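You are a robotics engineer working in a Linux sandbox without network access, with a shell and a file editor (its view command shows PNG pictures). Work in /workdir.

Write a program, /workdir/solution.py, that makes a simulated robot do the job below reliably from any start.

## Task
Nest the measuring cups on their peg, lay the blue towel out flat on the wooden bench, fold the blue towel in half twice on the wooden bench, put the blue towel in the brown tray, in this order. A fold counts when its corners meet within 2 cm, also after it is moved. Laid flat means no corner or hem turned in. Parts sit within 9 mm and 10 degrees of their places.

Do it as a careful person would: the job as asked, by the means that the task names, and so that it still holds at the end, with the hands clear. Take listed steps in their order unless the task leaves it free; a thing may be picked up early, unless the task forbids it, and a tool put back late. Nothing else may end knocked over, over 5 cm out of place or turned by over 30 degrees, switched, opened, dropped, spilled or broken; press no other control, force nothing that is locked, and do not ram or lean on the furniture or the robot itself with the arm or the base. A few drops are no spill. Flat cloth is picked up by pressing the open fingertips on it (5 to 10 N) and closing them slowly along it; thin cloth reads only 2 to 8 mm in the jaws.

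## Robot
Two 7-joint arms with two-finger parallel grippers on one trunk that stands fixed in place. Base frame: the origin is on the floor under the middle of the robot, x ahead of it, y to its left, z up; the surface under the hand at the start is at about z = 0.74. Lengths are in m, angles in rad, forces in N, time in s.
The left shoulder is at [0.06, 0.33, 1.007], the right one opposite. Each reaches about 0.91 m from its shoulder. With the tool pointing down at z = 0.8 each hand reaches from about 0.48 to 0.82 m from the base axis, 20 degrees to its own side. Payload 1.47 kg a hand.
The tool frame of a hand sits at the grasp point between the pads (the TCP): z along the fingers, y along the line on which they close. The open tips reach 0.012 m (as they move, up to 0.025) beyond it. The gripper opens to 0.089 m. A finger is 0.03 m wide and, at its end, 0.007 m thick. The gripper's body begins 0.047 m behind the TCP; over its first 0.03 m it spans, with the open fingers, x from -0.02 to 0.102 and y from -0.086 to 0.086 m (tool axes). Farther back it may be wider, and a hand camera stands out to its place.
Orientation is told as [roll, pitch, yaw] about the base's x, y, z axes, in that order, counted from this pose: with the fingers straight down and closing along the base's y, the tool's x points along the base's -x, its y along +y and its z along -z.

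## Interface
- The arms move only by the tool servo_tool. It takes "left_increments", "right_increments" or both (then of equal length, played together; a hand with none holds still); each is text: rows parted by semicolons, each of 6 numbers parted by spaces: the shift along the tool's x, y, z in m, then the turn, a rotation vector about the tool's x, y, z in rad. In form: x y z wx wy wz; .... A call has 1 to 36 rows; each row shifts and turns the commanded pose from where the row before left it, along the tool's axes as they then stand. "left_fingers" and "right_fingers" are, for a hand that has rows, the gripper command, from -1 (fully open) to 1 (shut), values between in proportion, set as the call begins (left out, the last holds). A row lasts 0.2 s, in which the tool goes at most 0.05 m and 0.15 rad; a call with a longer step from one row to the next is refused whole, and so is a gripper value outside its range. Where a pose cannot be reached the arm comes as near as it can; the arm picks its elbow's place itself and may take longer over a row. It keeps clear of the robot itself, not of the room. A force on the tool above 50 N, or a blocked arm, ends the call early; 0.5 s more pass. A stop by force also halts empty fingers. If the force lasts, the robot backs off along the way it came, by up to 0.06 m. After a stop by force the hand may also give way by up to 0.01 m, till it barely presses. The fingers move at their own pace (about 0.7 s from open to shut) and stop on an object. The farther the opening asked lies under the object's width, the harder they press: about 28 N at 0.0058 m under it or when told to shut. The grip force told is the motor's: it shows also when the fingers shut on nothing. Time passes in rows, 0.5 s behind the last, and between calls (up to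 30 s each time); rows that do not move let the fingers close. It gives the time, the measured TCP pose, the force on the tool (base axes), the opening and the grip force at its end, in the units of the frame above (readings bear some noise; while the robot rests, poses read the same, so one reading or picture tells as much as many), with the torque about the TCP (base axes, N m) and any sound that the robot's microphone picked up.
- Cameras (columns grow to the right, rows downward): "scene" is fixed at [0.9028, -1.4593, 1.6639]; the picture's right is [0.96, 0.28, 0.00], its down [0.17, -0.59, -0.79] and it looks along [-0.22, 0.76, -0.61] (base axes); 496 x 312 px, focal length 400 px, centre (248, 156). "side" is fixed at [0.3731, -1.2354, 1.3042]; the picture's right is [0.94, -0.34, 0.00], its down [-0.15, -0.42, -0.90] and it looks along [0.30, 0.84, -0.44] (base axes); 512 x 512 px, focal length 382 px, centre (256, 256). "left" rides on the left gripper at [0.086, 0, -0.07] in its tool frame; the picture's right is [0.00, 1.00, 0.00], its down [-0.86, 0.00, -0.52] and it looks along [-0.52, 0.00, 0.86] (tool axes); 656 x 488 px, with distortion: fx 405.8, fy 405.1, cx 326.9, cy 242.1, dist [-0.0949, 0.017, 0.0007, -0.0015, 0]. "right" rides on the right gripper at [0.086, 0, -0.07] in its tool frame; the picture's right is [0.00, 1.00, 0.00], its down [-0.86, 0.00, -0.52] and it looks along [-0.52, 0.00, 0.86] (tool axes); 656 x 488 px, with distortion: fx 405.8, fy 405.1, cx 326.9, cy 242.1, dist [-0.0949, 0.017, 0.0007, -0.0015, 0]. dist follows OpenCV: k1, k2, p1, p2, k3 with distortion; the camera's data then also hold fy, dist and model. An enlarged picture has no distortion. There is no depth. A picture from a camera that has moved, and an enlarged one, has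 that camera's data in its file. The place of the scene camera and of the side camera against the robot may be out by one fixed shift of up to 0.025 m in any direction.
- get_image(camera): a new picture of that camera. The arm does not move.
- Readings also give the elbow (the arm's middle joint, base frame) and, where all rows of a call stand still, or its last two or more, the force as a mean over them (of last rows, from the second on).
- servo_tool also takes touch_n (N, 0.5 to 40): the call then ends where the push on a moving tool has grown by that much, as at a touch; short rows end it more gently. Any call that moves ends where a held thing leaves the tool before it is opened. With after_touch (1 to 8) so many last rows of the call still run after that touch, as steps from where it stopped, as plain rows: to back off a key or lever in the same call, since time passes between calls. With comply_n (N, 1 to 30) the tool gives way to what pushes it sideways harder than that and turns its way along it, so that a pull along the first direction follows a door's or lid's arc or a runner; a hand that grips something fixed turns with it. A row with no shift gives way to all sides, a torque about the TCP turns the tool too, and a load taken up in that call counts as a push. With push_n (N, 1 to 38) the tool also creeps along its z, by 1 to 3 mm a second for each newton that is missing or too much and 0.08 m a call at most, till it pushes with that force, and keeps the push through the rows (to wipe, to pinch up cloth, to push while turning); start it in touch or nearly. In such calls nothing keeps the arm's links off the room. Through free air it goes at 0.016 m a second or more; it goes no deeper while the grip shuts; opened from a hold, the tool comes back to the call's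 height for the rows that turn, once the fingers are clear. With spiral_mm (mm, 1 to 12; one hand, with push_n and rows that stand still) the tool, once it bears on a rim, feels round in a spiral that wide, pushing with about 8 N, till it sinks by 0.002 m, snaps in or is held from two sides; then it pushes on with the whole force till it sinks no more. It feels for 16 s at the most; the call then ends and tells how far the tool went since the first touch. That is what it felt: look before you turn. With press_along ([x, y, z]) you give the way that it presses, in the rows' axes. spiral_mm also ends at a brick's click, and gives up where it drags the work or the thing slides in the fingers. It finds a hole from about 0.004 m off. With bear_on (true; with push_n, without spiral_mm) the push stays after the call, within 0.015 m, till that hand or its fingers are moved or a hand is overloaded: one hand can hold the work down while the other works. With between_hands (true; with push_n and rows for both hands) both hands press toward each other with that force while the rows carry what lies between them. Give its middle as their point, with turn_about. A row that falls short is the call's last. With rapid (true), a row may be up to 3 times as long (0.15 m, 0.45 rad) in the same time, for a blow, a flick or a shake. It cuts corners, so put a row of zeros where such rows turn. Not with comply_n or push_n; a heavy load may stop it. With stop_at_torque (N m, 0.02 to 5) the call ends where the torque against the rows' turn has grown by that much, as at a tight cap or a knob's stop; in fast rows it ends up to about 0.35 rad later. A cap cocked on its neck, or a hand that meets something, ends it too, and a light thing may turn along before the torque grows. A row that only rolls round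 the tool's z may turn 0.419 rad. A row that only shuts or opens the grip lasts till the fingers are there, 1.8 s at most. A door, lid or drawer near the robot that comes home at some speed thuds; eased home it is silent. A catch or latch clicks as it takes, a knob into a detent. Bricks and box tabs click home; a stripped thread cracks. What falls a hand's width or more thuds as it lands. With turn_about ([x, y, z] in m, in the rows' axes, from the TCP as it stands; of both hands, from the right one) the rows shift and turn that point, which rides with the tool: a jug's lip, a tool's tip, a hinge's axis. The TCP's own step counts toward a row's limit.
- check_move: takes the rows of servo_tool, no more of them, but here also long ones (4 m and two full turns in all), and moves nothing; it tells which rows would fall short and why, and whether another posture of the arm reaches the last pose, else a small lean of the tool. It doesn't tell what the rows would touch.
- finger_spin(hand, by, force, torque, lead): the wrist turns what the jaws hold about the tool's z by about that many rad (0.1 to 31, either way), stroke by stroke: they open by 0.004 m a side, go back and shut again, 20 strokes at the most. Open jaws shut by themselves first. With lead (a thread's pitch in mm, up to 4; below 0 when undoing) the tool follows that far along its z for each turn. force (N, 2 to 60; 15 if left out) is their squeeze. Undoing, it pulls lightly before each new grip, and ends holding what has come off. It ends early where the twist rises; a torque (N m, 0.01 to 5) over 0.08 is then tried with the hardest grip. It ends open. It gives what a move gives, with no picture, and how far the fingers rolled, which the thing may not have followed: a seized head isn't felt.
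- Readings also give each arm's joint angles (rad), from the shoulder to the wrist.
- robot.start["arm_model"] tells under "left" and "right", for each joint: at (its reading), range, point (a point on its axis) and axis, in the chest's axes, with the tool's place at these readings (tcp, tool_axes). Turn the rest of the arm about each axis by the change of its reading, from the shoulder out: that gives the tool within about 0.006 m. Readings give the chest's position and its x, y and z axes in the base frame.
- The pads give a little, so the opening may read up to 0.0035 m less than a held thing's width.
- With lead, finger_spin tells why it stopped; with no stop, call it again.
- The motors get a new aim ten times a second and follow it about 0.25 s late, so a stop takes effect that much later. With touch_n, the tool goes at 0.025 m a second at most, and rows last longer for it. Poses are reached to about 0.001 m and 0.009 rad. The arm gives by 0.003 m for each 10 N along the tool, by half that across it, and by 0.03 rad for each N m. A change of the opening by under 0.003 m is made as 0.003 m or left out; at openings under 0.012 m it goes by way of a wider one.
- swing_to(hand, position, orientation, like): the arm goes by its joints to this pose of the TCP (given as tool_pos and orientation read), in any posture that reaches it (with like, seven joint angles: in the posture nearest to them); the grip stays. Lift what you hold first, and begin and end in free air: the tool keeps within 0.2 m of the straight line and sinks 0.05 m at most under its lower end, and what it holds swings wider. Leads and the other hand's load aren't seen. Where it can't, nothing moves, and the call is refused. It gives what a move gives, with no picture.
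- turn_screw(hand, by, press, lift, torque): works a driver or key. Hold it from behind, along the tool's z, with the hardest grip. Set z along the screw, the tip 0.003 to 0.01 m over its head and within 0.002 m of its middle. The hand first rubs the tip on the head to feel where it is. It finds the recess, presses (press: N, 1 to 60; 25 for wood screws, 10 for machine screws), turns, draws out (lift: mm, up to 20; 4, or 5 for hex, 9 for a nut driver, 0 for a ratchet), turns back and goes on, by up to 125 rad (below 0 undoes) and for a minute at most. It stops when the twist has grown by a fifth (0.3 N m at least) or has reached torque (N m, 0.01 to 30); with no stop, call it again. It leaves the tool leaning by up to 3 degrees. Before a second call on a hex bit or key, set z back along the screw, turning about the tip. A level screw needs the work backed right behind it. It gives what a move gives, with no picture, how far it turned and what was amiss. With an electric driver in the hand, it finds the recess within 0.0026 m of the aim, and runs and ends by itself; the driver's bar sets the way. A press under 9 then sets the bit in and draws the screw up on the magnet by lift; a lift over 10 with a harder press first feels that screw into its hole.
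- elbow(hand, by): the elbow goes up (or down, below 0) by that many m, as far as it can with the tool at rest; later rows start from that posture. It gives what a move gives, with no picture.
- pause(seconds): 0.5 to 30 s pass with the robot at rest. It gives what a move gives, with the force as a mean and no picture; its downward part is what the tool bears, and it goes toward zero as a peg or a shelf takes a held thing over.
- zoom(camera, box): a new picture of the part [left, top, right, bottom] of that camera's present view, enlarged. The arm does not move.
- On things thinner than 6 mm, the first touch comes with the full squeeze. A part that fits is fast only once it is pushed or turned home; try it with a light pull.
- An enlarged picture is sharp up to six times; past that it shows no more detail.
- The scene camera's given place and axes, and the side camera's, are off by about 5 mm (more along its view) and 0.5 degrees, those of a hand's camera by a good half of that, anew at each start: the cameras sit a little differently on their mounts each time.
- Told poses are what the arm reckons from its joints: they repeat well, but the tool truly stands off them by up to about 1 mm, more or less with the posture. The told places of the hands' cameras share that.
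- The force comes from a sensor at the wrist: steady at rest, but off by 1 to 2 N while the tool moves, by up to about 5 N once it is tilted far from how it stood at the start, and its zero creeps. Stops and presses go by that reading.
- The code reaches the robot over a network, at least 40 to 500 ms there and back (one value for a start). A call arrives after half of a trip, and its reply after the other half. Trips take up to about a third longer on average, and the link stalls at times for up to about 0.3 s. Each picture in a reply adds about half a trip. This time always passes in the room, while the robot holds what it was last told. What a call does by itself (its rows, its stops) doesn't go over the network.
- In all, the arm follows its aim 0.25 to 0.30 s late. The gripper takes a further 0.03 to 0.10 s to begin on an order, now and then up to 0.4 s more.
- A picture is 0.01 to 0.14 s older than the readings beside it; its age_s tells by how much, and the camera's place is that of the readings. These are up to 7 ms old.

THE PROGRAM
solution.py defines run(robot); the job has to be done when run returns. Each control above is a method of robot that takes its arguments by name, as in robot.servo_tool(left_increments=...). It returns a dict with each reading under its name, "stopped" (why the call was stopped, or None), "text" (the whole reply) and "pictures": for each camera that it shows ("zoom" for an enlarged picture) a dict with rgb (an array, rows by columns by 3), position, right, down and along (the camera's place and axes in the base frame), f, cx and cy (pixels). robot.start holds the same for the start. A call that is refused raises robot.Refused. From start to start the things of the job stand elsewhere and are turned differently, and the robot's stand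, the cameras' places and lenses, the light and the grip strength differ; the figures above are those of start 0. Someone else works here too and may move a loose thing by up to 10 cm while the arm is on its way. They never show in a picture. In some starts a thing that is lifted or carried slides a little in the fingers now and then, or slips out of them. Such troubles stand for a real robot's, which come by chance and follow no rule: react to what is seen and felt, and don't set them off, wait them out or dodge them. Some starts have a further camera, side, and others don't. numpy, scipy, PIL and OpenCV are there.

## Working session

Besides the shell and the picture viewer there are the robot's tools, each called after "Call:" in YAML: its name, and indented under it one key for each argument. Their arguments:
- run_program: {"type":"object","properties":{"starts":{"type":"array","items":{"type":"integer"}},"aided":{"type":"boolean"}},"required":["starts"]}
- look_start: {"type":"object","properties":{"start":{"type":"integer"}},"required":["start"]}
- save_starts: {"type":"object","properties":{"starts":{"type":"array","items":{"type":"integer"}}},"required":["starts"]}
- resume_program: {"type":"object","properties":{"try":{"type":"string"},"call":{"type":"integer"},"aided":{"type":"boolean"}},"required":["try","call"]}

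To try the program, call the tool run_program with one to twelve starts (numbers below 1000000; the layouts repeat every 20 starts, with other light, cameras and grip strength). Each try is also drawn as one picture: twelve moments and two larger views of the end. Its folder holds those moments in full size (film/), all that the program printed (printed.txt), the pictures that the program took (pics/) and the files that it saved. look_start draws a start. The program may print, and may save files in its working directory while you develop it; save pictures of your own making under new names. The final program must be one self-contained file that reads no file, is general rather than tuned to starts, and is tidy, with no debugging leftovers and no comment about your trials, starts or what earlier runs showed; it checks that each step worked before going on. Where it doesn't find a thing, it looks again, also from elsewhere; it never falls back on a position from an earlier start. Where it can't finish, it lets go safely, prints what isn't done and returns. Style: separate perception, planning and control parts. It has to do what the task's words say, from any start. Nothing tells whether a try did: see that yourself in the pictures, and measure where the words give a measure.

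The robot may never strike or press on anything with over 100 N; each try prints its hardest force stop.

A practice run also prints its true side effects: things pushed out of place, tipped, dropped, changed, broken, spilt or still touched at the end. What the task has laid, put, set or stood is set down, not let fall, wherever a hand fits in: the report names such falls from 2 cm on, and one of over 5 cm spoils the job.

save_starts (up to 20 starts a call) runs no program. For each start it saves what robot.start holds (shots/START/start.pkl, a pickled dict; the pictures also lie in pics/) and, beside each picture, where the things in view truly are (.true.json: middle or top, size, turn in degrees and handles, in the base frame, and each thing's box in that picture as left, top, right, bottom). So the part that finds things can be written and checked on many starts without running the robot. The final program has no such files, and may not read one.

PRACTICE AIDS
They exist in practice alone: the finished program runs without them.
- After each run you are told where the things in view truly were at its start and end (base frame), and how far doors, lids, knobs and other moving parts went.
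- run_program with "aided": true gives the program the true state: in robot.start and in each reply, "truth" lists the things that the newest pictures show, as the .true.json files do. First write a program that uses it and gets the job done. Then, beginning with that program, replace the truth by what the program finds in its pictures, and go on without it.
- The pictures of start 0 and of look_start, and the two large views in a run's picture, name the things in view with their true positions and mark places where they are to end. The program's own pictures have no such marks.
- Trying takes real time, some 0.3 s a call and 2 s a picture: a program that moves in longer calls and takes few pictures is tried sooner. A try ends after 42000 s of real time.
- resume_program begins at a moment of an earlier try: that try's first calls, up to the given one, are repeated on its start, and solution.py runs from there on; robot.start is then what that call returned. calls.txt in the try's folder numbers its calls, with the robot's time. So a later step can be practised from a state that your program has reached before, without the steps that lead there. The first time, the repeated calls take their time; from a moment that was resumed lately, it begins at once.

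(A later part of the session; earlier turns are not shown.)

```bash
cd /workdir && cat src/35_bench.py src/37_towel.py; cat dev/run_e7.py; cat mkt.sh sum.sh
```

```text
# ----------------------------------------------------------------------------
# Perception: the bench from above
# ----------------------------------------------------------------------------
BOARD_SIZE, TRAY_SIZE, TRAY_HEIGHT, TRAY_FLOOR = (0.36, 0.23), (0.29, 0.225), 0.035, 0.006


class Grid:
    """A level map of the bench: rows run along x and columns along y."""

    def __init__(self, step, low=(0.1, -0.8), high=(1.1, 0.75)):
        self.step, self.low = step, np.array(low)
        self.xy = np.dstack(np.meshgrid(*(np.arange(a, b, step) for a, b in zip(low, high)), indexing="ij"))

    def cells(self, xy):
        """Plane points as (column, row)."""
        return ((np.asarray(xy)[..., :2] - self.low) / self.step)[..., ::-1]

    def points(self, cells):
        return np.asarray(cells, float)[..., ::-1] * self.step + self.low

    def likeness(self, views, z, *colours):
        """For each group of colours, the mean likeness of the cells at this height; then how many views show them."""
        points = np.dstack([self.xy, np.full(self.xy.shape[:2], z)])
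        sums, count = np.zeros((len(colours),) + points.shape[:2], np.float32), np.zeros(points.shape[:2], np.float32)
        for view in views:
            pixels = view.project(points)
            shown = view.shows(pixels) & ((points - view.pose.place) @ view.pose.axes[:, 2] > 0.05)
            sums += [sample(view.likeness(*names), pixels) * shown for names in colours]
            count += shown
        return (*(sums / np.maximum(count, 1)), count)


class Rectangle:
    """A rectangle in the plane: its middle, the heading of its first side, and the lengths of both."""

    def __init__(self, middle, angle, size):
        self.middle, self.angle, self.size = np.array(middle[:2], float), float(angle), np.array(size, float)
        self.axes = np.array([direction(angle), normal(direction(angle))])

    def local(self, points):
        return (np.asarray(points)[..., :2] - self.middle) @ self.axes.T

    def at(self, local):
        return self.middle + np.asarray(local) @ self.axes

    def corners(self):
        return self.at(np.array([[1, 1], [-1, 1], [-1, -1], [1, -1]]) * self.size / 2)

    def border(self):
        return np.linspace(self.corners(), np.roll(self.corners(), 1, 0), 12, endpoint=False).reshape(-1, 2)

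    def gap(self, points):
        """How far each point lies outside; below zero inside."""
        beyond = np.abs(self.local(points)) - self.size / 2
        return np.linalg.norm(np.maximum(beyond, 0), axis=-1) + np.minimum(beyond.max(-1), 0)


def best_rectangle(grid, worth, size, angles):
    """The rectangle of this size that holds the most worth, and its mean worth."""
    best, side = (None, -np.inf), int(np.hypot(*worth.shape))
    for angle in angles:
        frame = Rectangle(grid.xy.mean((0, 1)), angle, size)
        to_cells = np.c_[frame.axes.T[::-1], grid.cells(frame.at(np.full(2, -side / 2 * grid.step)))]
        turned = cv2.warpAffine(worth.astype(np.float32), to_cells, (side, side), flags=cv2.INTER_LINEAR | cv2.WARP_INVERSE_MAP)
        _, mean, _, cell = cv2.minMaxLoc(cv2.blur(turned, tuple(int(length / grid.step / 2) * 2 + 1 for length in size)))
        if mean > best[1]:
            best = Rectangle(frame.at((np.array(cell) - side / 2) * grid.step), angle, size), mean
    return best


def find_rectangle(views, colours, z, size):
    """A flat thing of known colours and size on the bench, or None."""
    grid = Grid(0.005)
    own, wood, count = grid.likeness(views, z, colours, ("wood",))
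    bare = cv2.morphologyEx((wood > 0.7).astype(np.uint8), cv2.MORPH_OPEN, np.ones((7, 7), np.uint8))
    bench = cv2.fillConvexPoly(bare.copy(), cv2.convexHull(cv2.findNonZero(bare)), 1) if bare.any() else bare
    worth = np.where(bench, own - 0.3 - 0.7 * wood, -0.5) * (count > 0)
    coarse, mean = best_rectangle(grid, worth, size, np.arange(-np.pi / 2, np.pi / 2, 0.1))
    if mean < 0.08:
        return None
    grid = Grid(0.002, coarse.middle - 0.24, coarse.middle + 0.24)
    own, count = grid.likeness(views, z, colours)
    near = np.abs(coarse.gap(grid.xy)) < 0.03
    return best_rectangle(grid, (own - 0.5) * (count > 0) * near + 0.5 * (coarse.gap(grid.xy) <= -0.03), size,
                          coarse.angle + np.arange(-0.08, 0.09, 0.01))[0]


def find_board(views):
    return find_rectangle(views, ("grey", "white"), BENCH_Z + BOARD_THICK, BOARD_SIZE)


def find_tray(views):
    return find_rectangle(views, ("brown",), BENCH_Z + TRAY_HEIGHT, TRAY_SIZE)


def find_bench_edge(views):
    """How far ahead of the robot the bench begins."""
    grid = Grid(0.003, (0.12, -0.6), (0.42, 0.4))
    wood, count = grid.likeness(views, BENCH_Z, ("wood",))
    share = (wood > 0.6).sum(1) / np.maximum((count > 0).sum(1), 1)
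    step = [share[row:row + 6].min() - share[row - 6:row].mean() for row in range(6, len(share) - 6)]
    return float(grid.xy[6 + np.argmax(step), 0, 0])


# ----------------------------------------------------------------------------
# Perception: the towel
# ----------------------------------------------------------------------------
TOWEL_LENGTH, TOWEL_WIDTH, CLOTH_Z = 0.45, 0.336, BENCH_Z + 0.002
BLUE, PALE, BARE = range(3)
# The stripes run along the short edges; these are the bands on both sides of each of the two hems.
HEM_BANDS = {"blue": [(-0.015, 0.0, BARE), (0.0, 0.019, BLUE), (0.019, 0.041, PALE), (0.041, 0.063, PALE)],
             "white": [(-0.015, 0.0, BARE), (0.0, 0.021, PALE), (0.021, 0.0435, BLUE), (0.0435, 0.064, PALE)]}
SURE = 0.72  # the score from which a corner counts as recognised


class Corner:
    """A corner of the towel, with the ways along its long edge and along its hem, and how well it shows.

    Its place is where the two edges would meet; gap tells how much of the tip is curled or turned in.
    """

    def __init__(self, place, inward, along, hem=None, score=0.0, gap=0.0):
        self.place, self.inward, self.along, self.hem, self.score, self.gap = place, inward, along, hem, score, gap

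    def at(self, inward, along):
        return self.place + inward * self.inward + along * self.along


@lru_cache(maxsize=None)
def corner_patches(hem):
    """The patches of one colour along both edges of a corner, short of its tip, as (points, colour)."""
    def patch(inward, along):
        return np.dstack(np.meshgrid(np.linspace(*inward, 4), np.linspace(*along, 4))).reshape(-1, 2)

    patches = [(patch((near + 0.003, far - 0.003), along), colour) for near, far, colour in HEM_BANDS[hem]
               for along in ((0.04, 0.06), (0.07, 0.095))]
    patches += [(patch((0.047, 0.06), (0.002, 0.016)), PALE), (patch((0.035, 0.06), (-0.012, -0.002)), BARE),
                (patch((-0.012, 0.025), (-0.015, -0.006)), BARE)]
    return np.array([points for points, _ in patches]), np.array([colour for _, colour in patches])


class TowelMap:
    """The towel seen from above: the colours of the bench's cells and the towel's outline among them."""

    def __init__(self, views, scene):
        self.grid, self.views = Grid(0.002, (0.16, -0.76), (1.04, 0.5)), views
        blue, pale, count = self.grid.likeness(views, CLOTH_Z, ("blue",), ("white", "grey"))
        self.seen, possible = count > 0, scene.may_be_cloth(self.grid.xy)
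        blue, pale = blue * possible, pale * possible
        self.colours = np.dstack([blue, pale, np.clip(self.seen - blue - pale, 0, 1)]).astype(np.float32)
        cloth = cv2.morphologyEx((blue + pale > 0.5).astype(np.uint8), cv2.MORPH_OPEN, np.ones((3, 3), np.uint8))
        _, labels = cv2.connectedComponents(cloth)
        stripes = np.bincount(labels.ravel(), ((blue > 0.6) & (cloth > 0)).ravel())
        self.found = stripes.max() * self.grid.step ** 2 > 0.0008
        self.mask = np.zeros_like(cloth)
        if self.found:
            contour = max(cv2.findContours((labels == stripes.argmax()).astype(np.uint8), cv2.RETR_EXTERNAL,
                                           cv2.CHAIN_APPROX_NONE)[0], key=len)
            cv2.fillPoly(self.mask, [contour], 1)
            self.outline = self.grid.points(contour[:, 0])
            self.points = self.grid.xy[self.mask > 0]
            self.middle, self.area = self.points.mean(0), len(self.points) * self.grid.step ** 2

    def colours_at(self, points):
        cells = self.grid.cells(points)
        return sample(self.colours, cells.reshape(len(cells), -1, 2)).reshape(cells.shape[:-1] + (3,))

    def gap_to(self, point):
        return float(np.linalg.norm(self.outline - point, axis=1).min())

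    def covers(self, points):
        """For each point, from 0 to 1, whether it lies on the towel."""
        return sample(self.mask.astype(np.float32), self.grid.cells(points)[None])[0]

    def chord(self, start, end):
        """The length of the cloth on the line through two points."""
        way = unit(end - start)
        return 0.001 * float(self.covers(start + np.arange(-0.04, (end - start) @ way + 0.04, 0.001)[:, None] * way).sum())

    @cached_property
    def tips(self):
        """The points at which the outline juts out, the sharpest first, each with the way into the cloth."""
        radius, tips = 0.025, []
        near = [self.points[np.linalg.norm(self.points - point, axis=1) < radius] for point in self.outline[::2]]
        shares = np.array([len(points) for points in near]) * self.grid.step ** 2 / (np.pi * radius ** 2)
        for k in np.argsort(shares):
            point = self.outline[2 * k]
            if shares[k] < 0.46 and all(np.linalg.norm(point - other) > radius for other, _ in tips):
                tips.append((point, unit(near[k].mean(0) - point)))
        return tips

    def match_corner(self, guess, hem, reach, twist):
        """The corner with this hem that shows best within reach and twist of a guess."""
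        patches, colours = corner_patches(hem)
        shifts = np.dstack(np.meshgrid(*[np.linspace(-reach, reach, 7)] * 2)).reshape(-1, 2)
        frames = np.array([[guess.inward, guess.along] @ turn(-angle * UP)[:2, :2]
                           for angle in np.linspace(-twist, twist, 11)])
        points = guess.place + shifts[:, None, None, None] + (patches @ frames[:, None])
        shown = self.colours_at(points.reshape((-1,) + points.shape[2:])).mean(2)[:, np.arange(len(colours)), colours]
        best = (shown.mean(1) + 0.3 * shown.min(1)).argmax()
        place = guess.place + shifts[best // len(frames)]
        return Corner(place, *frames[best % len(frames)], hem, float(shown[best].min()), self.gap_to(place))

    @cached_property
    def corners(self):
        """The corners that are recognised at the tips of the outline, the best first."""
        found, corners = [], []
        for point, way in self.tips:
            edges = unit(way + normal(way)), unit(way - normal(way))
            for order, hem in product((1, -1), HEM_BANDS):
                corner = Corner(point - 0.006 * way, *edges[::order])
                for reach, twist in ((0.024, 0.55), (0.008, 0.12), (0.003, 0.04)):
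                    corner = self.match_corner(corner, hem, reach, twist)
                found.append(corner)
        for corner in sorted(found, key=lambda corner: 8 * corner.gap - corner.score):
            sure = corner.score > (SURE if corner.gap < 0.018 else 0.93) and corner.gap < 0.026
            if sure and all(np.linalg.norm(corner.place - other.place) > 0.035 for other in corners):
                corners.append(corner)
        return corners

    def traces(self, point):
        """The outline from near a point on, in both senses, each with 1 if the cloth lies to its left, else -1."""
        run = np.roll(self.outline, -np.linalg.norm(self.outline - point, axis=1).argmin(), 0)
        sense = np.sign(cv2.contourArea(run.astype(np.float32), oriented=True))
        return (run, sense), (run[::-1], -sense)

    def hidden(self):
        """The points of the outline beyond which the views show nothing."""
        beside = cv2.dilate((~self.seen).astype(np.uint8), np.ones((9, 9), np.uint8))
        return self.grid.xy[(beside > 0) & (self.mask > 0)]


class Quad:
    """The four straight edges that fit the towel's outline.

    The corners are the far left, near left, near right and far right one; the sides left, near, right and far.
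    """

    def __init__(self, towel):
        middle, size, angle = cv2.minAreaRect(towel.outline.astype(np.float32))
        turns = int(np.round(angle / 90))
        frame = Rectangle(middle, np.radians(angle - 90 * turns), np.roll(size, turns))
        local, lines = frame.local(towel.outline), []
        for axis, sign in ((0, 1), (1, 1), (0, -1), (1, -1)):
            edge = (np.abs(local[:, 1 - axis]) < 0.42 * frame.size[1 - axis]) & (sign * local[:, axis] > 0)
            points = towel.outline[edge] if edge.sum() > 5 else towel.outline
            line = cv2.fitLine(points.astype(np.float32), cv2.DIST_L1, 0, 1e-4, 1e-3).ravel()
            out = normal(line[:2]) * np.sign(sign * normal(line[:2]) @ frame.axes[axis])
            lines.append(np.r_[out, out @ line[2:] + towel.grid.step / 2])
        pairs = np.stack([lines, np.roll(lines, -1, 0)], 1)
        self.corners = np.array([np.linalg.lstsq(pair[:, :2], pair[:, 2], rcond=None)[0] for pair in pairs])
        self.sides = np.linalg.norm(self.corners - np.roll(self.corners, -1, 0), axis=1)
        self.middles = (self.corners + np.roll(self.corners, -1, 0)) / 2
        self.middle = self.corners.mean(0)
        self.gaps = np.array([towel.gap_to(corner) for corner in self.corners])
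        self.area = towel.area
        self.lengths = [towel.chord(*ends) for ends in np.linspace(self.corners[[0, 1]], self.corners[[3, 2]], 12)[1:-1]]
        self.widths = [towel.chord(*ends) for ends in np.linspace(self.corners[[0, 3]], self.corners[[1, 2]], 12)[1:-1]]

    def matches(self, length, width, along, across):
        """Whether it is a full rectangle of this length (outward from the robot) and width, each within its range."""
        return all(low < min(chords) - size and max(chords) - size < high for chords, size, (low, high) in
                   ((self.lengths, length, along), (self.widths, width, across)))

    def is_flat(self):
        return self.matches(TOWEL_LENGTH, TOWEL_WIDTH, (-0.011, 0.02), (-0.011, 0.02)) and self.gaps.max() < 0.012

    def is_open(self):
        """Whether it lies open but for wrinkles and curled corners."""
        return self.matches(TOWEL_LENGTH, TOWEL_WIDTH, (-0.03, 0.02), (-0.03, 0.02)) and self.gaps.max() < 0.022

    def has_far_hem(self):
        return abs(self.sides[3] - TOWEL_WIDTH) < 0.06 and min(self.sides[[0, 2]]) > 0.27 and max(self.gaps[[0, 3]]) < 0.06

    def hems(self):
        """The pairs of corners at the ends of those sides that are as long as a hem, the neatest first."""
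        pairs = []
        for k in np.flatnonzero(np.abs(self.sides - TOWEL_WIDTH) < 0.03):
            ends = [(k, k - 1, (k + 1) % 4), ((k + 1) % 4, (k + 2) % 4, k)]
            pairs.append([Corner(self.corners[at], *(unit(self.corners[other] - self.corners[at]) for other in others),
                                 "any", 1.0, self.gaps[at]) for at, *others in ends])
        return sorted((pair for pair in pairs if max(corner.gap for corner in pair) < 0.026),
                      key=lambda pair: sum(corner.gap for corner in pair))


def hem_pairs(corners):
    """The pairs of corners that may be the two ends of one hem."""
    for first, second in combinations(corners, 2):
        apart = second.place - first.place
        facing = min(first.along @ unit(apart), -second.along @ unit(apart)) > 0.8 and np.linalg.norm(apart) > 0.24
        clear = min(first.score, second.score) > 0.92 and max(first.gap, second.gap) < 0.008
        if first.hem == second.hem and np.linalg.norm(apart) < TOWEL_WIDTH + 0.015 and (facing or clear):
            yield first, second
def steps(arms, hand, openings, push):
    for w in openings: arms.grip({hand: w}, rows=1 if w else 3, push_n=push if w else min(push, 3))
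def tent(hands, closed, h0, h1):
    hands.arms.shift({'left': at_height(closed.hold.along * (h1 ** 2 - h0 ** 2) / 0.36, h1 - h0)}, speed=0.1)
def opened_pinch(base, opening, height=0.0):
    return Pinch('right', base.hold, base.side, opening, height=height)
def variant(hands, name, closed, base):
    arms = hands.arms
    width = dict(A=.05, B=.08, C=.085, D=.046, E=.07, F=.05, G=.046, H=.08, I=.046, J=.046)[name]
    op = opened_pinch(base, width)
    if not hands.hover([closed, op]): return False
    arms.follow({p.hand: [p.pose.moved(0.05 * UP)] for p in (closed, op)}, speed=0.12)
    down = lambda a, b, n: list(np.linspace(a, b, n + 1)[1:])
    if name == 'G':
        hands.set_on([closed, op], 8)
        for w in down(.046, .012, 6): arms.grip({h: w for h in HANDS}, rows=1, push_n=8)
        arms.grip({h: 0.0 for h in HANDS}, rows=3, push_n=3); return True
    hands.gather([closed])
    if name in 'IJ':
        hands.set_on([op], 6 if name == 'I' else 4)
    tent(hands, closed, 0, dict(A=.035, B=.06, C=.08, D=.06, E=.06, F=.03, H=.11, I=.05, J=.03)[name])
    shot(hands, name + ' tent', ['right']); log('  CLOSED', arms.opening('left'))
    if name == 'A': hands.set_on([op], 4); steps(arms, 'right', down(.05, .012, 4) + [0], 4)
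    if name == 'B':
        hands.set_on([op], 3); steps(arms, 'right', down(.08, .048, 4), 3); arms.shift({'right': 0.011 * UP}, speed=0.1); arms.grip({'right': 0.015}); arms.grip({'right': 0.0}, rows=2)
    if name in 'CH':
        hands.held['right'] = op
        arms.move('right', Pinch('right', base.hold, base.side, 0.0, height=0.007 if name == 'C' else 0.014).pose, speed=0.1)
        for w in (.05, .02, 0.0): arms.grip({'right': w}, rows=1 if w else 2)
    if name == 'D': hands.set_on([op], 3); steps(arms, 'right', down(.046, .012, 4) + [0], 3)
    if name == 'E': hands.set_on([op], 5); steps(arms, 'right', down(.07, .012, 6) + [0], 5)
    if name == 'F':
        hands.set_on([op], 4); steps(arms, 'right', down(.05, .025, 3), 4); tent(hands, closed, .03, .07); steps(arms, 'right', [.012, 0], 2)
    if name == 'I': steps(arms, 'right', down(.046, .012, 4) + [0], 6)
    if name == 'J':
        for w, a, b in ((.038, .03, .05), (.029, .05, .065), (.02, .065, .075)):
            steps(arms, 'right', [w], 4); tent(hands, closed, a, b)
        steps(arms, 'right', [.012, 0], 4)
    return True
def measure(hands, pair, tag, top):
    t = hands.arms.robot.thing('towel'); K = np.array(t['own_corners']); h = pair[1].hold
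    left = normal(h.along); d = np.c_[(K[:, :2] - h.spot) @ left, (K[:, :2] - h.spot) @ h.along, K[:, 2] - 0.741] * 1000
    order = sorted(range(4), key=lambda k: (k not in top, d[k, 0] < 0))
    log('  M', tag, 'TL,TR,BL,BR', np.abs(d[order, 0]).round().astype(int).tolist(), 'x', d[order, 1].round().astype(int).tolist(), 'z', d[order, 2].round().astype(int).tolist(), 'op', hands.arms.opening('left'), hands.arms.opening('right'))
def restretch(job, q, far):
    if not job.hands.arms.robot.truth: far = True
    hands, arms = job.hands, job.hands.arms; shut = {h: 0.0 for h in HANDS}
    way = unit(q.middles[3] - q.middles[1]); C = q.corners.copy()
    if not far:
        arms.robot.towel(); K = np.array(arms.robot.thing('towel')['own_corners'])[:, :2]; K = K[np.argsort(-K[:, 1])]
        C[1], C[2] = K[:2].mean(0), K[2:].mean(0)
    ends = C[[0, 3] if far else [1, 2]]; slack = TOWEL_WIDTH + 0.008 - np.linalg.norm(ends[0] - ends[1]); moves = {}
    for hand, c in zip(HANDS, ends):
        aside = SIDE[hand] * normal(way); spot = c - 0.015 * aside + (-0.04 if far else 0.03) * way; shift = aside * max(slack, 0.004) / 2
        moves[hand] = holding_pose(hands.models[hand], spot + shift, 0.0, -aside).moved(at_height(-shift, 0.0)), at_height(shift, 0.0)
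    if arms.reach({h: p.moved(0.07 * UP) for h, (p, _) in moves.items()}, shut):
        arms.follow({h: [p.moved(0.007 * UP)] for h, (p, _) in moves.items()}, speed=0.15)
        arms.grip(shut, rows=4, push_n=5)
        arms.shift({h: s for h, (_, s) in moves.items()}, speed=0.05, push_n=5)
    arms.shift({h: 0.07 * UP for h in HANDS})
def run(robot):
    r, arms, eyes, hands = setup(robot, type(robot).__name__ != 'Fake')
    job, t0, n, scene = TowelJob(hands), r.t, start_no(), hands.scene
    STYLE.update(two=1 + n % 2, scoop=0.22); log('STYLE', STYLE)
    names = 'ABCDEFGHIJ'; todo = [names[(n * 7 + k * (1, 3, 7, 9)[n % 4]) % 10] for k in range(10)]
    stage, target, top = None, scene.bed.middle, None
    while r.t < (800 if stage is None else 1150) and todo:
        FOLDED[0] = stage is not None
        towel = job.find(target, 0.58)
        if not towel: return log('LOST')
        q = Quad(towel)
        if stage: fold_errors(r, ('fold1', 'fold2', 'tray')[stage - 1])
        elif towel.area > 0.88 * 0.1512: corner_errors(r, q); log('RESULT flat', q.is_flat(), q.is_open(), 'look', NLOOK[0], 't', r.t - t0)
        if stage is None and not job.spreading.hems and (q.is_flat() or q.is_open() and job.spreading.goes >= 3):
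            K = np.array(r.thing('towel')['own_corners']) if r.truth else np.zeros((4, 3)); top = list(np.argsort(K[:, 0])[:2])
            stage, target = 1, job.folding.first(q)
        elif stage == 1 and 0.064 < towel.area < 0.088:
            name = todo.pop(0); inset = (0.02, 0.012)[len(todo) % 2]
            log('ACTION test', name, 'inset', inset, 'two', STYLE['two'])
            pair = job.folding.pair(q.middles[[3, 1]], (inset, 0.03), (-1, 1))
            if r.truth: measure(hands, pair, name + ' before', top)
            if variant(hands, name, *pair):
                shot(hands, name + ' both', ['right'])
                if r.truth: measure(hands, pair, name + ' both', top)
                if todo and r.t < 1060:
                    spots = {'right': pair[1].hold.spot, 'left': pair[1].hold.spot + (hands.span() - 0.003) * pair[1].hold.along}
                    arms.follow({p.hand: [tips_pose(spots[p.hand], 0.05, p.side * p.hold.along)] for p in pair}, speed=0.1)
                    shot(hands, name + ' lifted', ['right'])
                    if r.truth: measure(hands, pair, name + ' lifted', top)
                    hands.lower(0.02, speed=0.1); hands.let_go(0.06)
                    q = Quad(job.find(target, 0.58)); restretch(job, q, True); restretch(job, q, False)
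                else:
                    job.folding.lay(pair, TOWEL_WIDTH / 2, 0.14); stage, target, todo = 2, scene.in_lane(0.14 + TOWEL_WIDTH / 4), ['end']
        elif stage == 2 and 0.034 < towel.area < 0.046:
            stage, target = 3, job.folding.put_away(q)
        elif stage in (2, 3):
            break
        else:
            job.spreading.step(towel); stage, target = None, scene.bed.middle
#!/bin/bash
cd /workdir; ./mk.sh src/00* src/20* src/3* src/4* src/50* src/60* src/7* src/90* dev/dbg.py dev/towelviz.py dev/towel_dbg.py "$@"
#!/bin/bash
# usage: sum.sh RUN starts...
r=$1; shift
for s in "$@"; do echo "=== $s"; grep -v '^#' runs/${r}_start$s/log.txt | sed -n '/^CUPS/,$p' | grep -v "TOWEL\|QUAD\|SHAKEN\|RESULT\|SCENE" | sed -E -e 's/^LOOK ([0-9]+) call ([0-9]+) t=([0-9]+) held \[\] area ([0-9.]+) open ([0-9.]+).*/\nL\1 c\2 t\3 open \5/' -e "s/  PINCH \{'left': /P /; s/, 'right': /\//; s/\}//" -e 's/  SPAN ([0-9.]+).*/S\1/' -e 's/ best .* faces/ f/; s/ took.*//; s/ACTION//' | tr '\n' '|' | sed -e 's/||/\n/g' -e 's/|/ /g' | cut -c1-220; echo; done
```

```bash
cd /workdir && cat src/60_cupjob.py; cat dev/towel_dbg.py; sed -n 1,80p dev/dbg.py
```

```text
# ----------------------------------------------------------------------------
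# Control: the cups
# ----------------------------------------------------------------------------
class CupJob:
    """Finds the cups and sets them one by one into the biggest, their holes over its peg."""

    HAND = "left"
    SEARCH = [(0.7, 0.25), (0.5, 0.1), (0.42, 0.3), (0.55, 0.45)]

    def __init__(self, arms, eyes, views):
        self.arms, self.eyes, self.model = arms, eyes, arms.model[self.HAND]
        found = [cup for cup in (find_cup(name, views) for name in CUP_RADIUS) if cup]
        if found:
            refine_mount(eyes.mounts[self.HAND], views, found)
        self.cups = {name: find_cup(name, views) for name in CUP_RADIUS}
        self.board = find_board(views)
        self.nested = {}  # the poses of the cups in the nest, in the frame of the biggest
        self.hold, self.first_hold, self.held_parts = None, None, []

    def run(self):
        """True once all the cups are nested."""
        done = all(any(self.nest(name) for _ in range(6)) for name in INNER_CUPS)
        self.rise()
        return done

    def nest(self, name):
        if not ((self.cups[PEG_CUP] or self.locate(PEG_CUP)) and self.locate(name)):
            return False
        cup = self.cups[name]
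        if np.linalg.norm((cup.pose.place - self.cups[PEG_CUP].pose.place)[:2]) < 0.02 and self.check(name):
            return True
        if cup.tilt > LYING:
            self.stand_up(name)
            return False
        hold = self.choose(name, handle_holds(name), self.seat(name))
        if hold is None:
            self.move_clear(name, [*rim_holds(name), *handle_holds(name), *body_holds(name)])
        if hold is None or not self.pick(name, hold):
            return False
        if self.insert(name):
            return self.check(name)
        self.set_down(name)
        return False

    def seat(self, name):
        return seat_of(name, self.cups[PEG_CUP], [Pose(), *self.nested.values()][-1])

    def others(self, name):
        return [cup for cup in self.cups.values() if cup and cup.name != name]

    # Looking

    def rise(self):
        low = CARRY_Z + 0.04 - self.arms.place(self.HAND)[2]
        if low > 0.002:
            self.arms.shift({self.HAND: low * UP}, speed=0.12)

    def look_from(self, pose):
        self.rise()
        if self.hold:
            self.arms.travel({self.HAND: pose})
        else:
            self.arms.reach({self.HAND: pose}, {self.HAND: FULL_OPENING})
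        view = self.eyes.look(self.HAND)
        view.hide([view.tool.apply(part) for part in self.held_parts if self.hold])
        return view

    def close_up(self, cup):
        middle, along = cup.pose.apply([0.025, 0, 0]), heading(cup.pose.axes[:, 0])
        around = min((wrap(along + half - self.model.azimuth(middle)) for half in (0, np.pi)), key=abs)
        return self.look_from(plan_view(self.model, middle, 0.25, around))

    def note(self, cup):
        """Keeps a cup's pose. The nest goes with the biggest cup, whose sightings are averaged while they agree."""
        old, self.cups[cup.name] = self.cups[cup.name], cup
        if cup.name == PEG_CUP:
            if old and old.pose.distance_to(cup.pose) < 0.002 and old.pose.angle_to(cup.pose) < 0.025:
                cup.pose = old.pose.toward(cup.pose, 0.5)
            self.cups.update({name: Cup(name, cup.pose * local) for name, local in self.nested.items()})

    def refit(self, name, view):
        """Fits a cup where it was last seen; False if the view does not show it there."""
        if name == PEG_CUP:
            cup = fit_peg_cup(self.cups[name].pose, view, [self.cups[inner] for inner in self.nested])
        else:
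            cup = fit_cup(name, self.cups[name].pose, [view])
        log('  refit', name, report(self.arms.robot, cup))
        if cup.share > SEEN:
            self.note(cup)
        return cup.share > SEEN

    def search(self, name):
        """Looks for a cup from higher up, first where it was last seen and then all about; the nest by its top cup."""
        top, local = [(name, Pose()), *(self.nested.items() if name == PEG_CUP else [])][-1]
        views = []
        for place in [cup.pose.place for cup in [self.cups[name]] if cup] + self.SEARCH:
            views.append(self.look_from(plan_view(self.model, at_height(place, BENCH_Z), 0.45, lean=0.37)))
            cup = find_cup(top, views[-2:])
            log('  search', top, cup and report(self.arms.robot, cup))
            if cup:
                self.note(Cup(name, cup.pose * local.inverse(), cup.share))
                return True
        return False

    def locate(self, name):
        """Sees a cup from close by; False if it is nowhere to be found."""
        for _ in range(3):
            if self.cups[name] and self.refit(name, self.close_up(self.cups[name])):
                return True
            if not self.search(name):
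                break
        return False

    def see_held(self, name):
        """Finds how the cup now lies in the fingers; gives the view with that cup hidden, or None if it is lost."""
        if not self.holds():
            return None
        view = self.eyes.look(self.HAND)
        tool = view.tool
        cup = max((fit_held_cup(name, tool * hold.tool.inverse(), view) for hold in (self.first_hold, self.hold)),
                  key=lambda fit: min(fit.share, 0.7))
        log('  held', name, 'change', (cup.pose.inverse() * tool).offset_from(self.hold.tool) * 1000, report(self.arms.robot, cup))
        if cup.share > SEEN:
            self.hold = Hold(cup.pose.inverse() * tool, self.hold.width)
        self.held_parts = [self.hold.tool.inverse().apply(part) for part in cup_parts(name)]
        view.hide(cup.parts())
        self.cups[name] = Cup(name, Pose(at_height(cup.pose.place, BENCH_Z + CUP_HEIGHT + 0.006), cup.pose.axes))
        return view

    def check(self, name):
        """Looks whether a cup sits in its place in the nest."""
        view = self.close_up(self.cups[PEG_CUP])
        cup = fit_cup(name, self.seat(name), [view], (5, 3), NEAR, nested=True)
        peg_cup = fit_peg_cup(self.cups[PEG_CUP].pose, view, [cup] + [self.cups[inner] for inner in self.nested])
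        log('  check', report(self.arms.robot, peg_cup), '\n       ', report(self.arms.robot, cup), '\n        local', (peg_cup.pose.inverse() * cup.pose).offset_from(Pose()) * 1000, is_seated(cup, peg_cup), peg_shows(view, peg_cup))
        if peg_cup.share < SEEN:
            self.locate(PEG_CUP)
        if peg_cup.share < SEEN or not (is_seated(cup, peg_cup) and peg_shows(view, peg_cup)):
            return False
        self.nested[name] = peg_cup.pose.inverse() * cup.pose
        self.note(peg_cup)
        return True

    # Handling

    def holds(self):
        if self.hold and abs(self.arms.opening(self.HAND) - self.hold.width) > min(0.005, 0.8 * self.hold.width):
            self.let_go()
        return self.hold is not None

    def let_go(self, by=0.012):
        self.arms.grip({self.HAND: self.hold.width + by})
        self.hold = None

    def stand_up(self, name):
        """Takes a cup that lies on its side across its body and sets it down upright."""
        middle = self.cups[name].pose.apply([0.02, 0, -CUP_HEIGHT / 2])
        views = [self.look_from(plan_view(self.model, middle, 0.28, around)) for around in (-1.6, 0.0, 1.6)]
        self.cups[name] = fit_cup(name, self.cups[name].pose, views, (16, 12, 8, 5, 3))
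        log('  lying', report(self.arms.robot, self.cups[name]))
        self.move_clear(name, body_holds(name))

    def move_clear(self, name, holds):
        """Takes a cup by the best of these holds and stands it where its handle is free."""
        hold = self.choose(name, holds)
        if hold and self.pick(name, hold):
            self.set_down(name)

    def choose(self, name, holds, goal=None):
        hold = plan_hold(self.model, self.cups[name], holds, self.others(name), self.board, goal)
        log('  hold', hold and (hold.tool.place, hold.tool.axes[:, 0], hold.tool.axes[:, 2], self.model.posture(self.cups[name].pose * hold.tool)))
        return hold

    def pick(self, name, hold):
        """Takes a cup and lifts it; True if it is in the hand."""
        before = self.cups[name].pose * hold.tool * APPROACH
        if not self.arms.reach({self.HAND: Pose(at_height(before.place, max(before.place[2], CARRY_Z + 0.03)), before.axes)}, {self.HAND: hold.opening}):
            return False
        self.arms.move(self.HAND, before)
        cup = self.cups[name]
        if cup.tilt < LYING:
            cup = fit_cup(name, cup.pose, [self.eyes.look(self.HAND)], (16, 10, 6, 3), NEAR)
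        log('  pregrasp', name, report(self.arms.robot, cup))
        if cup.share < SEEN or cup.pose.distance_to(self.cups[name].pose) > 0.008:
            return False
        tool = cup.pose * hold.tool
        self.arms.follow({self.HAND: [tool * Pose([0, 0, -0.03]), tool]}, speed=0.05, touch_n=4)
        if self.arms.pose(self.HAND).distance_to(tool) > 0.005:
            self.arms.move(self.HAND, before)
            return False
        self.arms.grip({self.HAND: hold.width - 0.008})
        self.hold = self.first_hold = hold
        if self.holds():
            self.arms.follow({self.HAND: plan_lift(cup, hold, self.others(name), self.board)}, speed=0.08)
        return self.holds()

    def insert(self, name):
        """Carries the cup in the hand to the nest and lets it go just over its seat."""
        def tool_at(height):
            return self.seat(name) * Pose(height * UP) * self.hold.tool

        clear = CUP_HEIGHT + 0.004
        for _ in range(4):
            view = self.see_held(name)
            if view is None:
                return False
            aim = plan_aim(self.model, view, tool_at(clear), self.cups[PEG_CUP])
            self.arms.travel({self.HAND: aim}, speed=0.2)
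            view = self.see_held(name)
            if view is None:
                return False
            if not self.refit(PEG_CUP, view):
                self.search(PEG_CUP)
                continue
            self.arms.follow({self.HAND: [tool_at(clear + 0.025), tool_at(clear)]}, speed=0.12)
            if self.see_held(name) is None:
                return False
            down = tool_at(release_height(self.hold))
            if self.arms.follow({self.HAND: [tool_at(clear), tool_at(0.025)]}, speed=0.03, touch_n=2.5):
                self.arms.move(self.HAND, down, speed=0.03, touch_n=2.5)
            if self.holds() and self.arms.pose(self.HAND).distance_to(down) > 0.005:
                self.arms.shift({self.HAND: 0.06 * UP}, speed=0.08)
                continue
            if self.hold:
                self.let_go()
            self.cups[name] = Cup(name, self.seat(name))
            return True
        return False

    def set_down(self, name):
        """Stands the cup in the hand, if there is one, on a free part of the board."""
        if self.see_held(name) is None:
            return
        pose = self.board and plan_set_down(self.model, name, self.hold, self.others(name), self.board)
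        tool = pose * self.hold.tool if pose else self.arms.pose(self.HAND).moved(-0.1 * UP)
        self.arms.shift({self.HAND: 0.04 * UP})
        self.arms.travel({self.HAND: tool.moved(0.11 * UP)}, speed=0.2)
        self.arms.follow({self.HAND: [tool.moved(0.02 * UP), tool.moved(-0.002 * UP)]}, touch_n=2)
        if self.holds():
            self.cups[name] = Cup(name, self.arms.pose(self.HAND) * self.hold.tool.inverse())
            self.let_go(SLACK_OPENING)
            self.arms.move(self.HAND, self.arms.pose(self.HAND) * Pose([0, 0, -0.06]), speed=0.08)
import glob, json
def truth_of(job, corner):
    t = job.arms.robot.thing('towel')
    if not t: return ''
    K = np.array(t['own_corners'])
    if isinstance(corner, np.ndarray):
        d = np.linalg.norm(K[:, :2] - corner, axis=1); return '(%.2f %.2f) #%d@%.0f' % (*corner, d.argmin(), d.min() * 1000)
    k = np.linalg.norm(K[:, :2] - corner.place, axis=1).argmin()
    return '%s gap%.0f true#%d err %s z%.3f' % (corner.hem, corner.gap * 1000, k, np.round((corner.place - K[k, :2]) * 1000), K[k, 2])
NLOOK = [0]
def record(job, towel):
    r = job.arms.robot; t = r.thing('towel'); NLOOK[0] += 1
    log('LOOK', NLOOK[0], 'call', r.n, 't=%.0f' % r.t, 'held', list(job.held), 'area %.3f' % (towel.area / .1512 if towel.found else 0), 'open', t and t.get('lies_open'),
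        [('%.2f' % c.score, truth_of(job, c)) for c in towel.corners] if towel.found and not FOLDED[0] else '', t and t['own_corners'])
    if towel.found and (towel.area > 0.13 or FOLDED[0]):
        q = Quad(towel); log('  QUAD sides', q.sides, 'gaps', np.round(q.gaps * 1000), 'len', np.round(np.array(q.lengths) * 1000).astype(int), 'wid', np.round(np.array(q.widths) * 1000).astype(int))
    y = job.scene.lane if not towel.found or abs(towel.middle[1] - job.scene.lane) < 0.15 else towel.middle[1]
    im = draw_map(towel, (0.2, y - 0.3), (0.84, y + 0.3), extra=t['own_corners'] if t else (), corners=not FOLDED[0])
    cv2.imwrite('map_%02d.png' % NLOOK[0], im); MAP0[0] = np.array([0.2, y - 0.3])
FOLDED = [0]
def tell_plan(job, towel, plan, took):
    if not plan: return log('ACTION none took %.1f' % took)
    pair = plan[0]
    kind = 'hem' if all(p.hold.depth for p in pair) else 'edge' if any(p.hold.depth for p in pair) else 'blind'
    log('ACTION', kind, '%.2f' % pair[0].cost, 'best %.2f' % hold_pairs(towel)[0][0], [truth_of(job.hands, p.hold.spot) for p in pair], 'faces', [int(p.face()) for p in pair], 'lean', [round(p.lean, 2) for p in pair], 'took %.1f' % took)
    f = 'map_%02d.png' % NLOOK[0]; im = cv2.imread(f)
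    if im is not None:
        for p in pair:
            a, b = ((np.array([p.hold.spot + k * PINCH / 2 * p.hold.inward for k in (1, -1)]) - MAP0[0]) / 0.002)[:, ::-1].round().astype(int)
            cv2.line(im, tuple(a), tuple(b), (0, 0, 255) if p.hand == 'left' else (0, 140, 255), 3)
        cv2.imwrite(f, im)
MAP0 = [0]
SHOTS = []
def shot(hands, tag, which=HANDS):
    for h in which:
        p = hands.arms.robot.get_image(camera=h)['pictures'][h]
        im = p['rgb'][190:420, 97:557, ::-1].copy(); cv2.putText(im, h[0] + ' ' + tag, (3, 14), 0, 0.45, (0, 255, 255), 1)
        SHOTS.append(im); cv2.imwrite('shot_%02d.png' % len(SHOTS), im)
    t = hands.arms.robot.thing('towel'); log('  SHOT', len(SHOTS), tag, t and t['own_corners'], t and t['top_z'])
def corner_errors(r, q):
    t = r.thing('towel')
    if t:
        K = np.array(t['own_corners']); k = np.linalg.norm(K[:, None, :2] - q.corners, axis=2).argmin(1); inward = np.sign(q.middle - q.corners[k])
        log('  CORNERS', np.round(np.c_[(K[:, :2] - q.corners[k]) * inward, K[:, 2] - 0.741] * 1000).astype(int).tolist(), 'near', [int(x) for x in np.flatnonzero(K[:, 0] < q.middle[0])])
def setup(robot, cups=True):
    r = Spy(robot); arms = Arms(r); eyes = Eyes(arms)
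    views = survey(arms, eyes)
    job = CupJob(arms, eyes, views['left'])
    tray = find_tray(views['right'])
    edge = find_bench_edge(views['left'] + views['right'])
    if cups:
        arms.travel({'right': rest_pose('right')}); log('CUPS', job.run())
    scene = Scene(edge, tray, job.board, [c for c in job.cups.values() if c and (cups or job.board.gap(c.pose.place) < 0)])
    log('SCENE edge %.3f lane %.3f' % (edge, scene.lane), scene.bed.middle, scene.bed.angle)
    return r, arms, eyes, ClothHands(arms, eyes, scene)

def fold_errors(r, tag):
    t = r.thing('towel'); K = np.array(t['own_corners']) if t else None
    if t: log('ERR', tag, 'pairs', np.round((K[0] - K[1]) * 1000), np.round((K[3] - K[2]) * 1000), 'max4 %.0f' % (1000 * max(np.linalg.norm(a - b) for a in K for b in K)), 'flat4 %.0f' % (1000 * max(np.linalg.norm((a - b)[:2]) for a in K for b in K)), 'top', t['top_z'], np.round((K - K.mean(0) * [1, 1, 0] - [0, 0, 0.741]) * 1000).astype(int).tolist())
def load_pic(f):
    d = json.load(open(f[:-4] + '.json')); d['rgb'] = cv2.imread(f)[:, :, ::-1].copy(); return d
def resume_setup(robot, run):
    """Rebuilds what the survey of an earlier try found."""
    first = pickle.load(open('/workdir/shots/%d/start.pkl' % start_no(), 'rb'))
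    r = Spy(robot); now = dict(robot.start); r.start = first
    arms = Arms(r); eyes = Eyes(arms); views = {}
    for hand in HANDS:
        pics = [load_pic(f) for f in sorted(glob.glob('/workdir/runs/%s_start%d/pics/*_%s.png' % (run, start_no(), hand)))[1:5]]
        tools = [told_pose(p) * eyes.tool_in_camera[hand] for p in pics]
        views[hand] = eyes.calibrate(hand, [(p, t, [t.apply(part) for part in finger_parts(FULL_OPENING)]) for p, t in zip(pics, tools)])[1:]
    job = CupJob(arms, eyes, views['left'])
    scene = Scene(find_bench_edge(views['left'] + views['right']), find_tray(views['right']), job.board, [job.cups['teal']])
    arms.state = now; arms.aim = {hand: arms.pose(hand) for hand in HANDS}
    return r, arms, eyes, ClothHands(arms, eyes, scene)
def run_no():
    import re
    m = re.search(r'(\d+)_', os.path.basename(os.getcwd())); return int(m.group(1)) if m else 0

def frame_errors(K):
    """Corners relative to their mean, along the hands' line (y) and across it."""
    return np.round((K - K.mean(0) * [1, 1, 0] - [0, 0, 0.741]) * 1000).astype(int).tolist()
def peek(hands, tag):
    r = hands.arms.robot
    if type(r._r).__name__ == 'Fake': return
    p = np.mean([hands.tips(h) for h in hands.held], 0) - [0.03 * (tag in ('laid',)), 0, 0.09 * (tag in ('hang',))]
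    d = r.start['pictures']['scene']; v = p - d['position']; z = v @ d['along']
    u, w = d['cx'] + d['f'] * (v @ d['right']) / z, d['cy'] + d['f'] * (v @ d['down']) / z
    box = [int(max(u - 62, 0)), int(max(w - 44, 0))]; box += [box[0] + 124, box[1] + 88]
    try:
        im = r.zoom(camera='scene', box=box)['pictures']['zoom']['rgb'][:, :, ::-1]
        im = cv2.resize(im, (460, 326), interpolation=cv2.INTER_AREA); cv2.putText(im, tag, (3, 30), 0, 0.45, (0, 255, 255), 1)
        PEEKS.append(tag); cv2.imwrite('peek_%02d.png' % len(PEEKS), im)
    except Exception as e: log('peek failed', e)
    t = r.thing('towel')
    if t: log('  PEEK', len(PEEKS), tag, np.array(t['own_corners']).mean(0), frame_errors(np.array(t['own_corners'])))
PEEKS = []

# ---- development only ----
import time, os, pickle, builtins
np.set_printoptions(precision=3, suppress=True, linewidth=250)
_log = open('log.txt', 'a')
def log(*a): builtins.print(*a, file=_log, flush=True)
def start_no():
    import re
    m = re.search(r'start(\d+)', os.getcwd()); return int(m.group(1)) if m else 0
class Spy:
    def __init__(s, robot):
        s._r = robot; s.start = robot.start; s.Refused = robot.Refused; s.n = 0; s.truth = robot.start.get('truth'); s.t = 0
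    def __getattr__(s, name):
        f = getattr(s._r, name)
        def call(**kw):
            t = time.time(); s.n += 1
            try: r = f(**kw)
            except s.Refused as e:
                log('#%d %s REFUSED %s' % (s.n, name, str(e)[:200])); raise
            if r.get('truth'): s.truth = r['truth']
            if 'time' in r:
                s.t = r['time']
                hs = [h for h in HANDS if h + '_increments' in kw or kw.get('hand') == h] or HANDS
                opts = {k: v for k, v in kw.items() if 'incr' not in k and k not in ('position', 'orientation', 'like', 'hand')}
                rows = [kw[k].count(';') + 1 for k in kw if 'incr' in k]
                log('#%d t=%.1f w=%.0f %s%s %s' % (s.n, r['time'], time.time() - t, name[:5], rows[:1], ' '.join('%s=%s' % (k[:8], round(v, 2) if isinstance(v, float) else v) for k, v in opts.items())),
                    ' | '.join('%s %s %s F%s op%.4f/%.0f q%s' % (h[0], np.array(r[h + '_tool_pos']), np.round(r[h + '_orientation'], 2), np.array(r[h + '_contact_force']), r[h + '_opening'], r[h + '_gripper_force'], np.round(r[h + '_joint angles'], 1)) for h in hs),
                    (r['stopped'] or '')[:110], r.get('sound', ''))
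            else: log('#%d %s %s' % (s.n, name, kw.get('camera', '')))
            return r
        return call
    def thing(s, key):
        for t in s.truth or []:
            if key in t['name']: return t
    def towel(s, cam='scene'):
        s.get_image(camera=cam); t = s.thing('towel')
        if t: log('   TOWEL open', t.get('lies_open'), 'top', t.get('top_z'), t.get('own_corners'), {k: v for k, v in t.items() if k not in ('name', 'centre', 'corners', 'top_z', 'own_corners', 'lies_open', 'box')})
        return t
def report(r, cup):
    t = r.thing(cup.name + ' measuring') if r.truth else None
    out = 'share %.2f at %s tilt %.1f yaw %.1f' % (cup.share, cup.pose.place * 1000, np.degrees(cup.tilt), np.degrees(heading(cup.pose.axes[:, 0])))
    if t:
        mid = cup.pose.apply([(HANDLE_END - CUP_RADIUS[cup.name]) / 2, 0, (-CUP_HEIGHT + PEG_HEIGHT * (cup.name == 'teal')) / 2])
        out += ' | err %s yaw %.1f truetilt %s' % (np.round((mid - t['centre']) * 1000, 1), np.degrees(wrap(heading(cup.pose.axes[:, 0]) - np.radians(t['yaw'] - 90))), t.get('tilt'))
    return out
```

```bash
cd /workdir && grep -v '^#' runs/038_start31/log.txt | sed -n '/^CUPS/,$p' | cut -c1-230 | tail -50
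```

```text
  M G before TL,TR,BL,BR [171, 165, 171, 166] x [-23, -30, -21, -29] z [3, 2, 1, 0] op 0.0885 0.0885
  SHOT 4 G both [[0.325, 0.115, 0.744], [0.327, 0.115, 0.742], [0.335, -0.186, 0.741], [0.334, -0.183, 0.742]] 0.761
  M G both TL,TR,BL,BR [152, 146, 152, 149] x [-23, -32, -21, -31] z [3, 1, 1, 0] op 0.0045 0.0059
  SHOT 5 G lifted [[0.32, 0.096, 0.744], [0.322, 0.096, 0.742], [0.334, -0.171, 0.741], [0.333, -0.168, 0.742]] 0.807
  M G lifted TL,TR,BL,BR [134, 131, 133, 134] x [-29, -32, -27, -31] z [3, 1, 1, 0] op 0.0045 0.0059
LOOK 9 call 227 t=464 held [] area 0.409 open 0.41  [[0.32, 0.097, 0.744], [0.322, 0.096, 0.742], [0.334, -0.171, 0.741], [0.333, -0.168, 0.742]]
  QUAD sides [0.226 0.272 0.229 0.271] gaps [3. 2. 5. 3.] len [228 226 226 226 226 230 228 228 228 229] wid [270 272 272 270 271 272 270 270 272 272]
   TOWEL open 0.49 top 0.76 [[0.32, 0.12, 0.744], [0.321, 0.12, 0.742], [0.336, -0.193, 0.741], [0.335, -0.191, 0.742]] {}
LOOK 10 call 241 t=489 held [] area 0.513 open 0.51  [[0.317, 0.14, 0.744], [0.316, 0.133, 0.743], [0.335, -0.199, 0.741], [0.332, -0.193, 0.742]]
  QUAD sides [0.226 0.344 0.229 0.339] gaps [3. 3. 4. 3.] len [224 226 228 226 226 228 228 231 227 229] wid [340 339 340 340 341 342 342 340 342 342]
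ERR fold1 pairs [1. 7. 1.] [-3.  6.  1.] max4 339 flat4 339 top 0.748 [[-8, 170, 3], [-9, 163, 2], [10, -169, 0], [7, -163, 1]]
ACTION test F inset 0.012 two 2
  M F before TL,TR,BL,BR [173, 160, 166, 166] x [-25, -31, -26, -29] z [3, 1, 2, 0] op 0.0888 0.0888
  SHOT 6 F tent [[0.335, 0.138, 0.744], [0.333, 0.132, 0.743], [0.35, -0.199, 0.741], [0.345, -0.193, 0.742]] 0.785
  CLOSED 0.0053
  SHOT 7 F both [[0.334, 0.117, 0.744], [0.336, 0.116, 0.742], [0.348, -0.179, 0.741], [0.34, -0.168, 0.742]] 0.824
  M F both TL,TR,BL,BR [149, 136, 148, 147] x [-9, -22, -7, -14] z [3, 1, 1, 0] op 0.0053 0.0039
  SHOT 8 F lifted [[0.322, 0.101, 0.744], [0.324, 0.101, 0.742], [0.34, -0.166, 0.741], [0.332, -0.15, 0.743]] 0.813
  M F lifted TL,TR,BL,BR [134, 117, 134, 134] x [-22, -29, -20, -22] z [3, 2, 1, 0] op 0.0053 0.0039
LOOK 11 call 270 t=540 held [] area 0.387 open 0.38  [[0.322, 0.103, 0.744], [0.325, 0.102, 0.742], [0.34, -0.167, 0.741], [0.332, -0.153, 0.743]]
  QUAD sides [0.231 0.275 0.225 0.238] gaps [ 2.  4. 10.  1.] len [228 228 228 229 227 230 229 226 228 233] wid [240 244 251 252 256 260 262 264 270 271]
   TOWEL open 0.46 top 0.769 [[0.319, 0.144, 0.744], [0.321, 0.143, 0.742], [0.34, -0.167, 0.741], [0.332, -0.152, 0.743]] {}
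LOOK 12 call 284 t=564 held [] area 0.500 open 0.5  [[0.318, 0.164, 0.744], [0.321, 0.158, 0.742], [0.341, -0.181, 0.741], [0.334, -0.171, 0.742]]
  QUAD sides [0.231 0.352 0.228 0.314] gaps [ 2.  8. 11.  2.] len [228 228 230 226 224 227 227 227 226 230] wid [316 320 324 328 332 336 338 340 344 349]
ERR fold1 pairs [-3.  6.  2.] [-7. 10.  1.] max4 346 flat4 346 top 0.759 [[-11, 172, 3], [-8, 166, 1], [13, -174, 0], [6, -164, 1]]
ACTION test E inset 0.02 two 2
  M E before TL,TR,BL,BR [176, 159, 170, 170] x [-20, -26, -17, -20] z [3, 1, 1, 0] op 0.0888 0.0885
  SHOT 9 E tent [[0.342, 0.158, 0.744], [0.343, 0.152, 0.742], [0.365, -0.17, 0.741], [0.358, -0.162, 0.742]] 0.818
  CLOSED 0.0048
  SHOT 10 E both [[0.326, 0.125, 0.744], [0.328, 0.121, 0.742], [0.349, -0.14, 0.741], [0.342, -0.127, 0.742]] 0.817
  M E both TL,TR,BL,BR [137, 116, 133, 129] x [-14, -15, -13, -9] z [3, 1, 1, 0] op 0.0048 0.0048
  SHOT 11 E lifted [[0.309, 0.102, 0.744], [0.313, 0.099, 0.742], [0.338, -0.128, 0.741], [0.33, -0.111, 0.743]] 0.827
  M E lifted TL,TR,BL,BR [115, 99, 112, 117] x [-33, -26, -29, -19] z [3, 2, 1, 0] op 0.0048 0.0045
LOOK 13 call 314 t=615 held [] area 0.345 open 0.35  [[0.309, 0.102, 0.744], [0.313, 0.099, 0.742], [0.338, -0.129, 0.741], [0.331, -0.114, 0.743]]
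  QUAD sides [0.223 0.242 0.229 0.221] gaps [4. 4. 8. 3.] len [227 225 225 222 226 227 226 225 229 229] wid [220 223 227 231 231 235 235 235 237 239]
   TOWEL open 0.35 top 0.794 [[0.309, 0.102, 0.744], [0.313, 0.099, 0.742], [0.338, -0.129, 0.741], [0.331, -0.114, 0.743]] {}
LOOK 14 call 334 t=656 held [] area 0.345 open 0.35  [[0.309, 0.102, 0.744], [0.313, 0.099, 0.742], [0.338, -0.129, 0.741], [0.331, -0.114, 0.743]]
  QUAD sides [0.223 0.241 0.228 0.222] gaps [4. 4. 9. 3.] len [229 227 226 222 227 226 224 227 229 230] wid [220 225 227 231 232 235 235 235 237 239]
ERR fold1 pairs [-4.  3.  2.] [-7. 15.  2.] max4 233 flat4 233 top 0.794 [[-14, 112, 3], [-10, 110, 1], [15, -119, 0], [8, -104, 2]]
ACTION hem -0.54 best -0.94 ['(0.36 0.09) #1@45', '(0.37 -0.11) #2@42'] faces [1, 1] lean [np.float64(0.0), np.float64(0.0)] took 0.5
  PINCH {'left': 0.0031, 'right': 0.0028} [4.4, 8.5]
  SPAN 0.297 of 0.296 [ 0.4 -1.1 -0.2] [-0.5  0.4  0.4]
   TOWEL open 0.21 top 1.28 [[0.536, 0.142, 1.246], [0.532, 0.127, 1.225], [0.523, 0.066, 1.02], [0.548, -0.174, 1.241]] {}
   TOWEL open 0.43 top 0.788 [[0.202, 0.142, 0.762], [0.198, 0.137, 0.737], [0.442, 0.07, 0.741], [0.2, -0.173, 0.763]] {}
LOOK 15 call 352 t=705 held [] area 0.000 open 0.2  [[0.203, -0.042, 0.05], [0.328, -0.027, 0.001], [0.14, -0.171, 0.047], [0.329, -0.154, 0.001]]
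LOOK 16 call 354 t=708 held [] area 0.000 open 0.2  [[0.203, -0.042, 0.05], [0.328, -0.027, 0.001], [0.14, -0.171, 0.047], [0.329, -0.154, 0.001]]
LOOK 17 call 356 t=712 held [] area 0.000 open 0.2  [[0.203, -0.042, 0.05], [0.328, -0.027, 0.001], [0.14, -0.171, 0.047], [0.329, -0.154, 0.001]]
LOOK 18 call 358 t=716 held [] area 0.000 open 0.2  [[0.203, -0.042, 0.05], [0.328, -0.027, 0.001], [0.14, -0.171, 0.047], [0.329, -0.154, 0.001]]
LOOK 19 call 360 t=718 held [] area 0.000 open 0.2  [[0.203, -0.042, 0.05], [0.328, -0.027, 0.001], [0.14, -0.171, 0.047], [0.329, -0.154, 0.001]]
LOST
```

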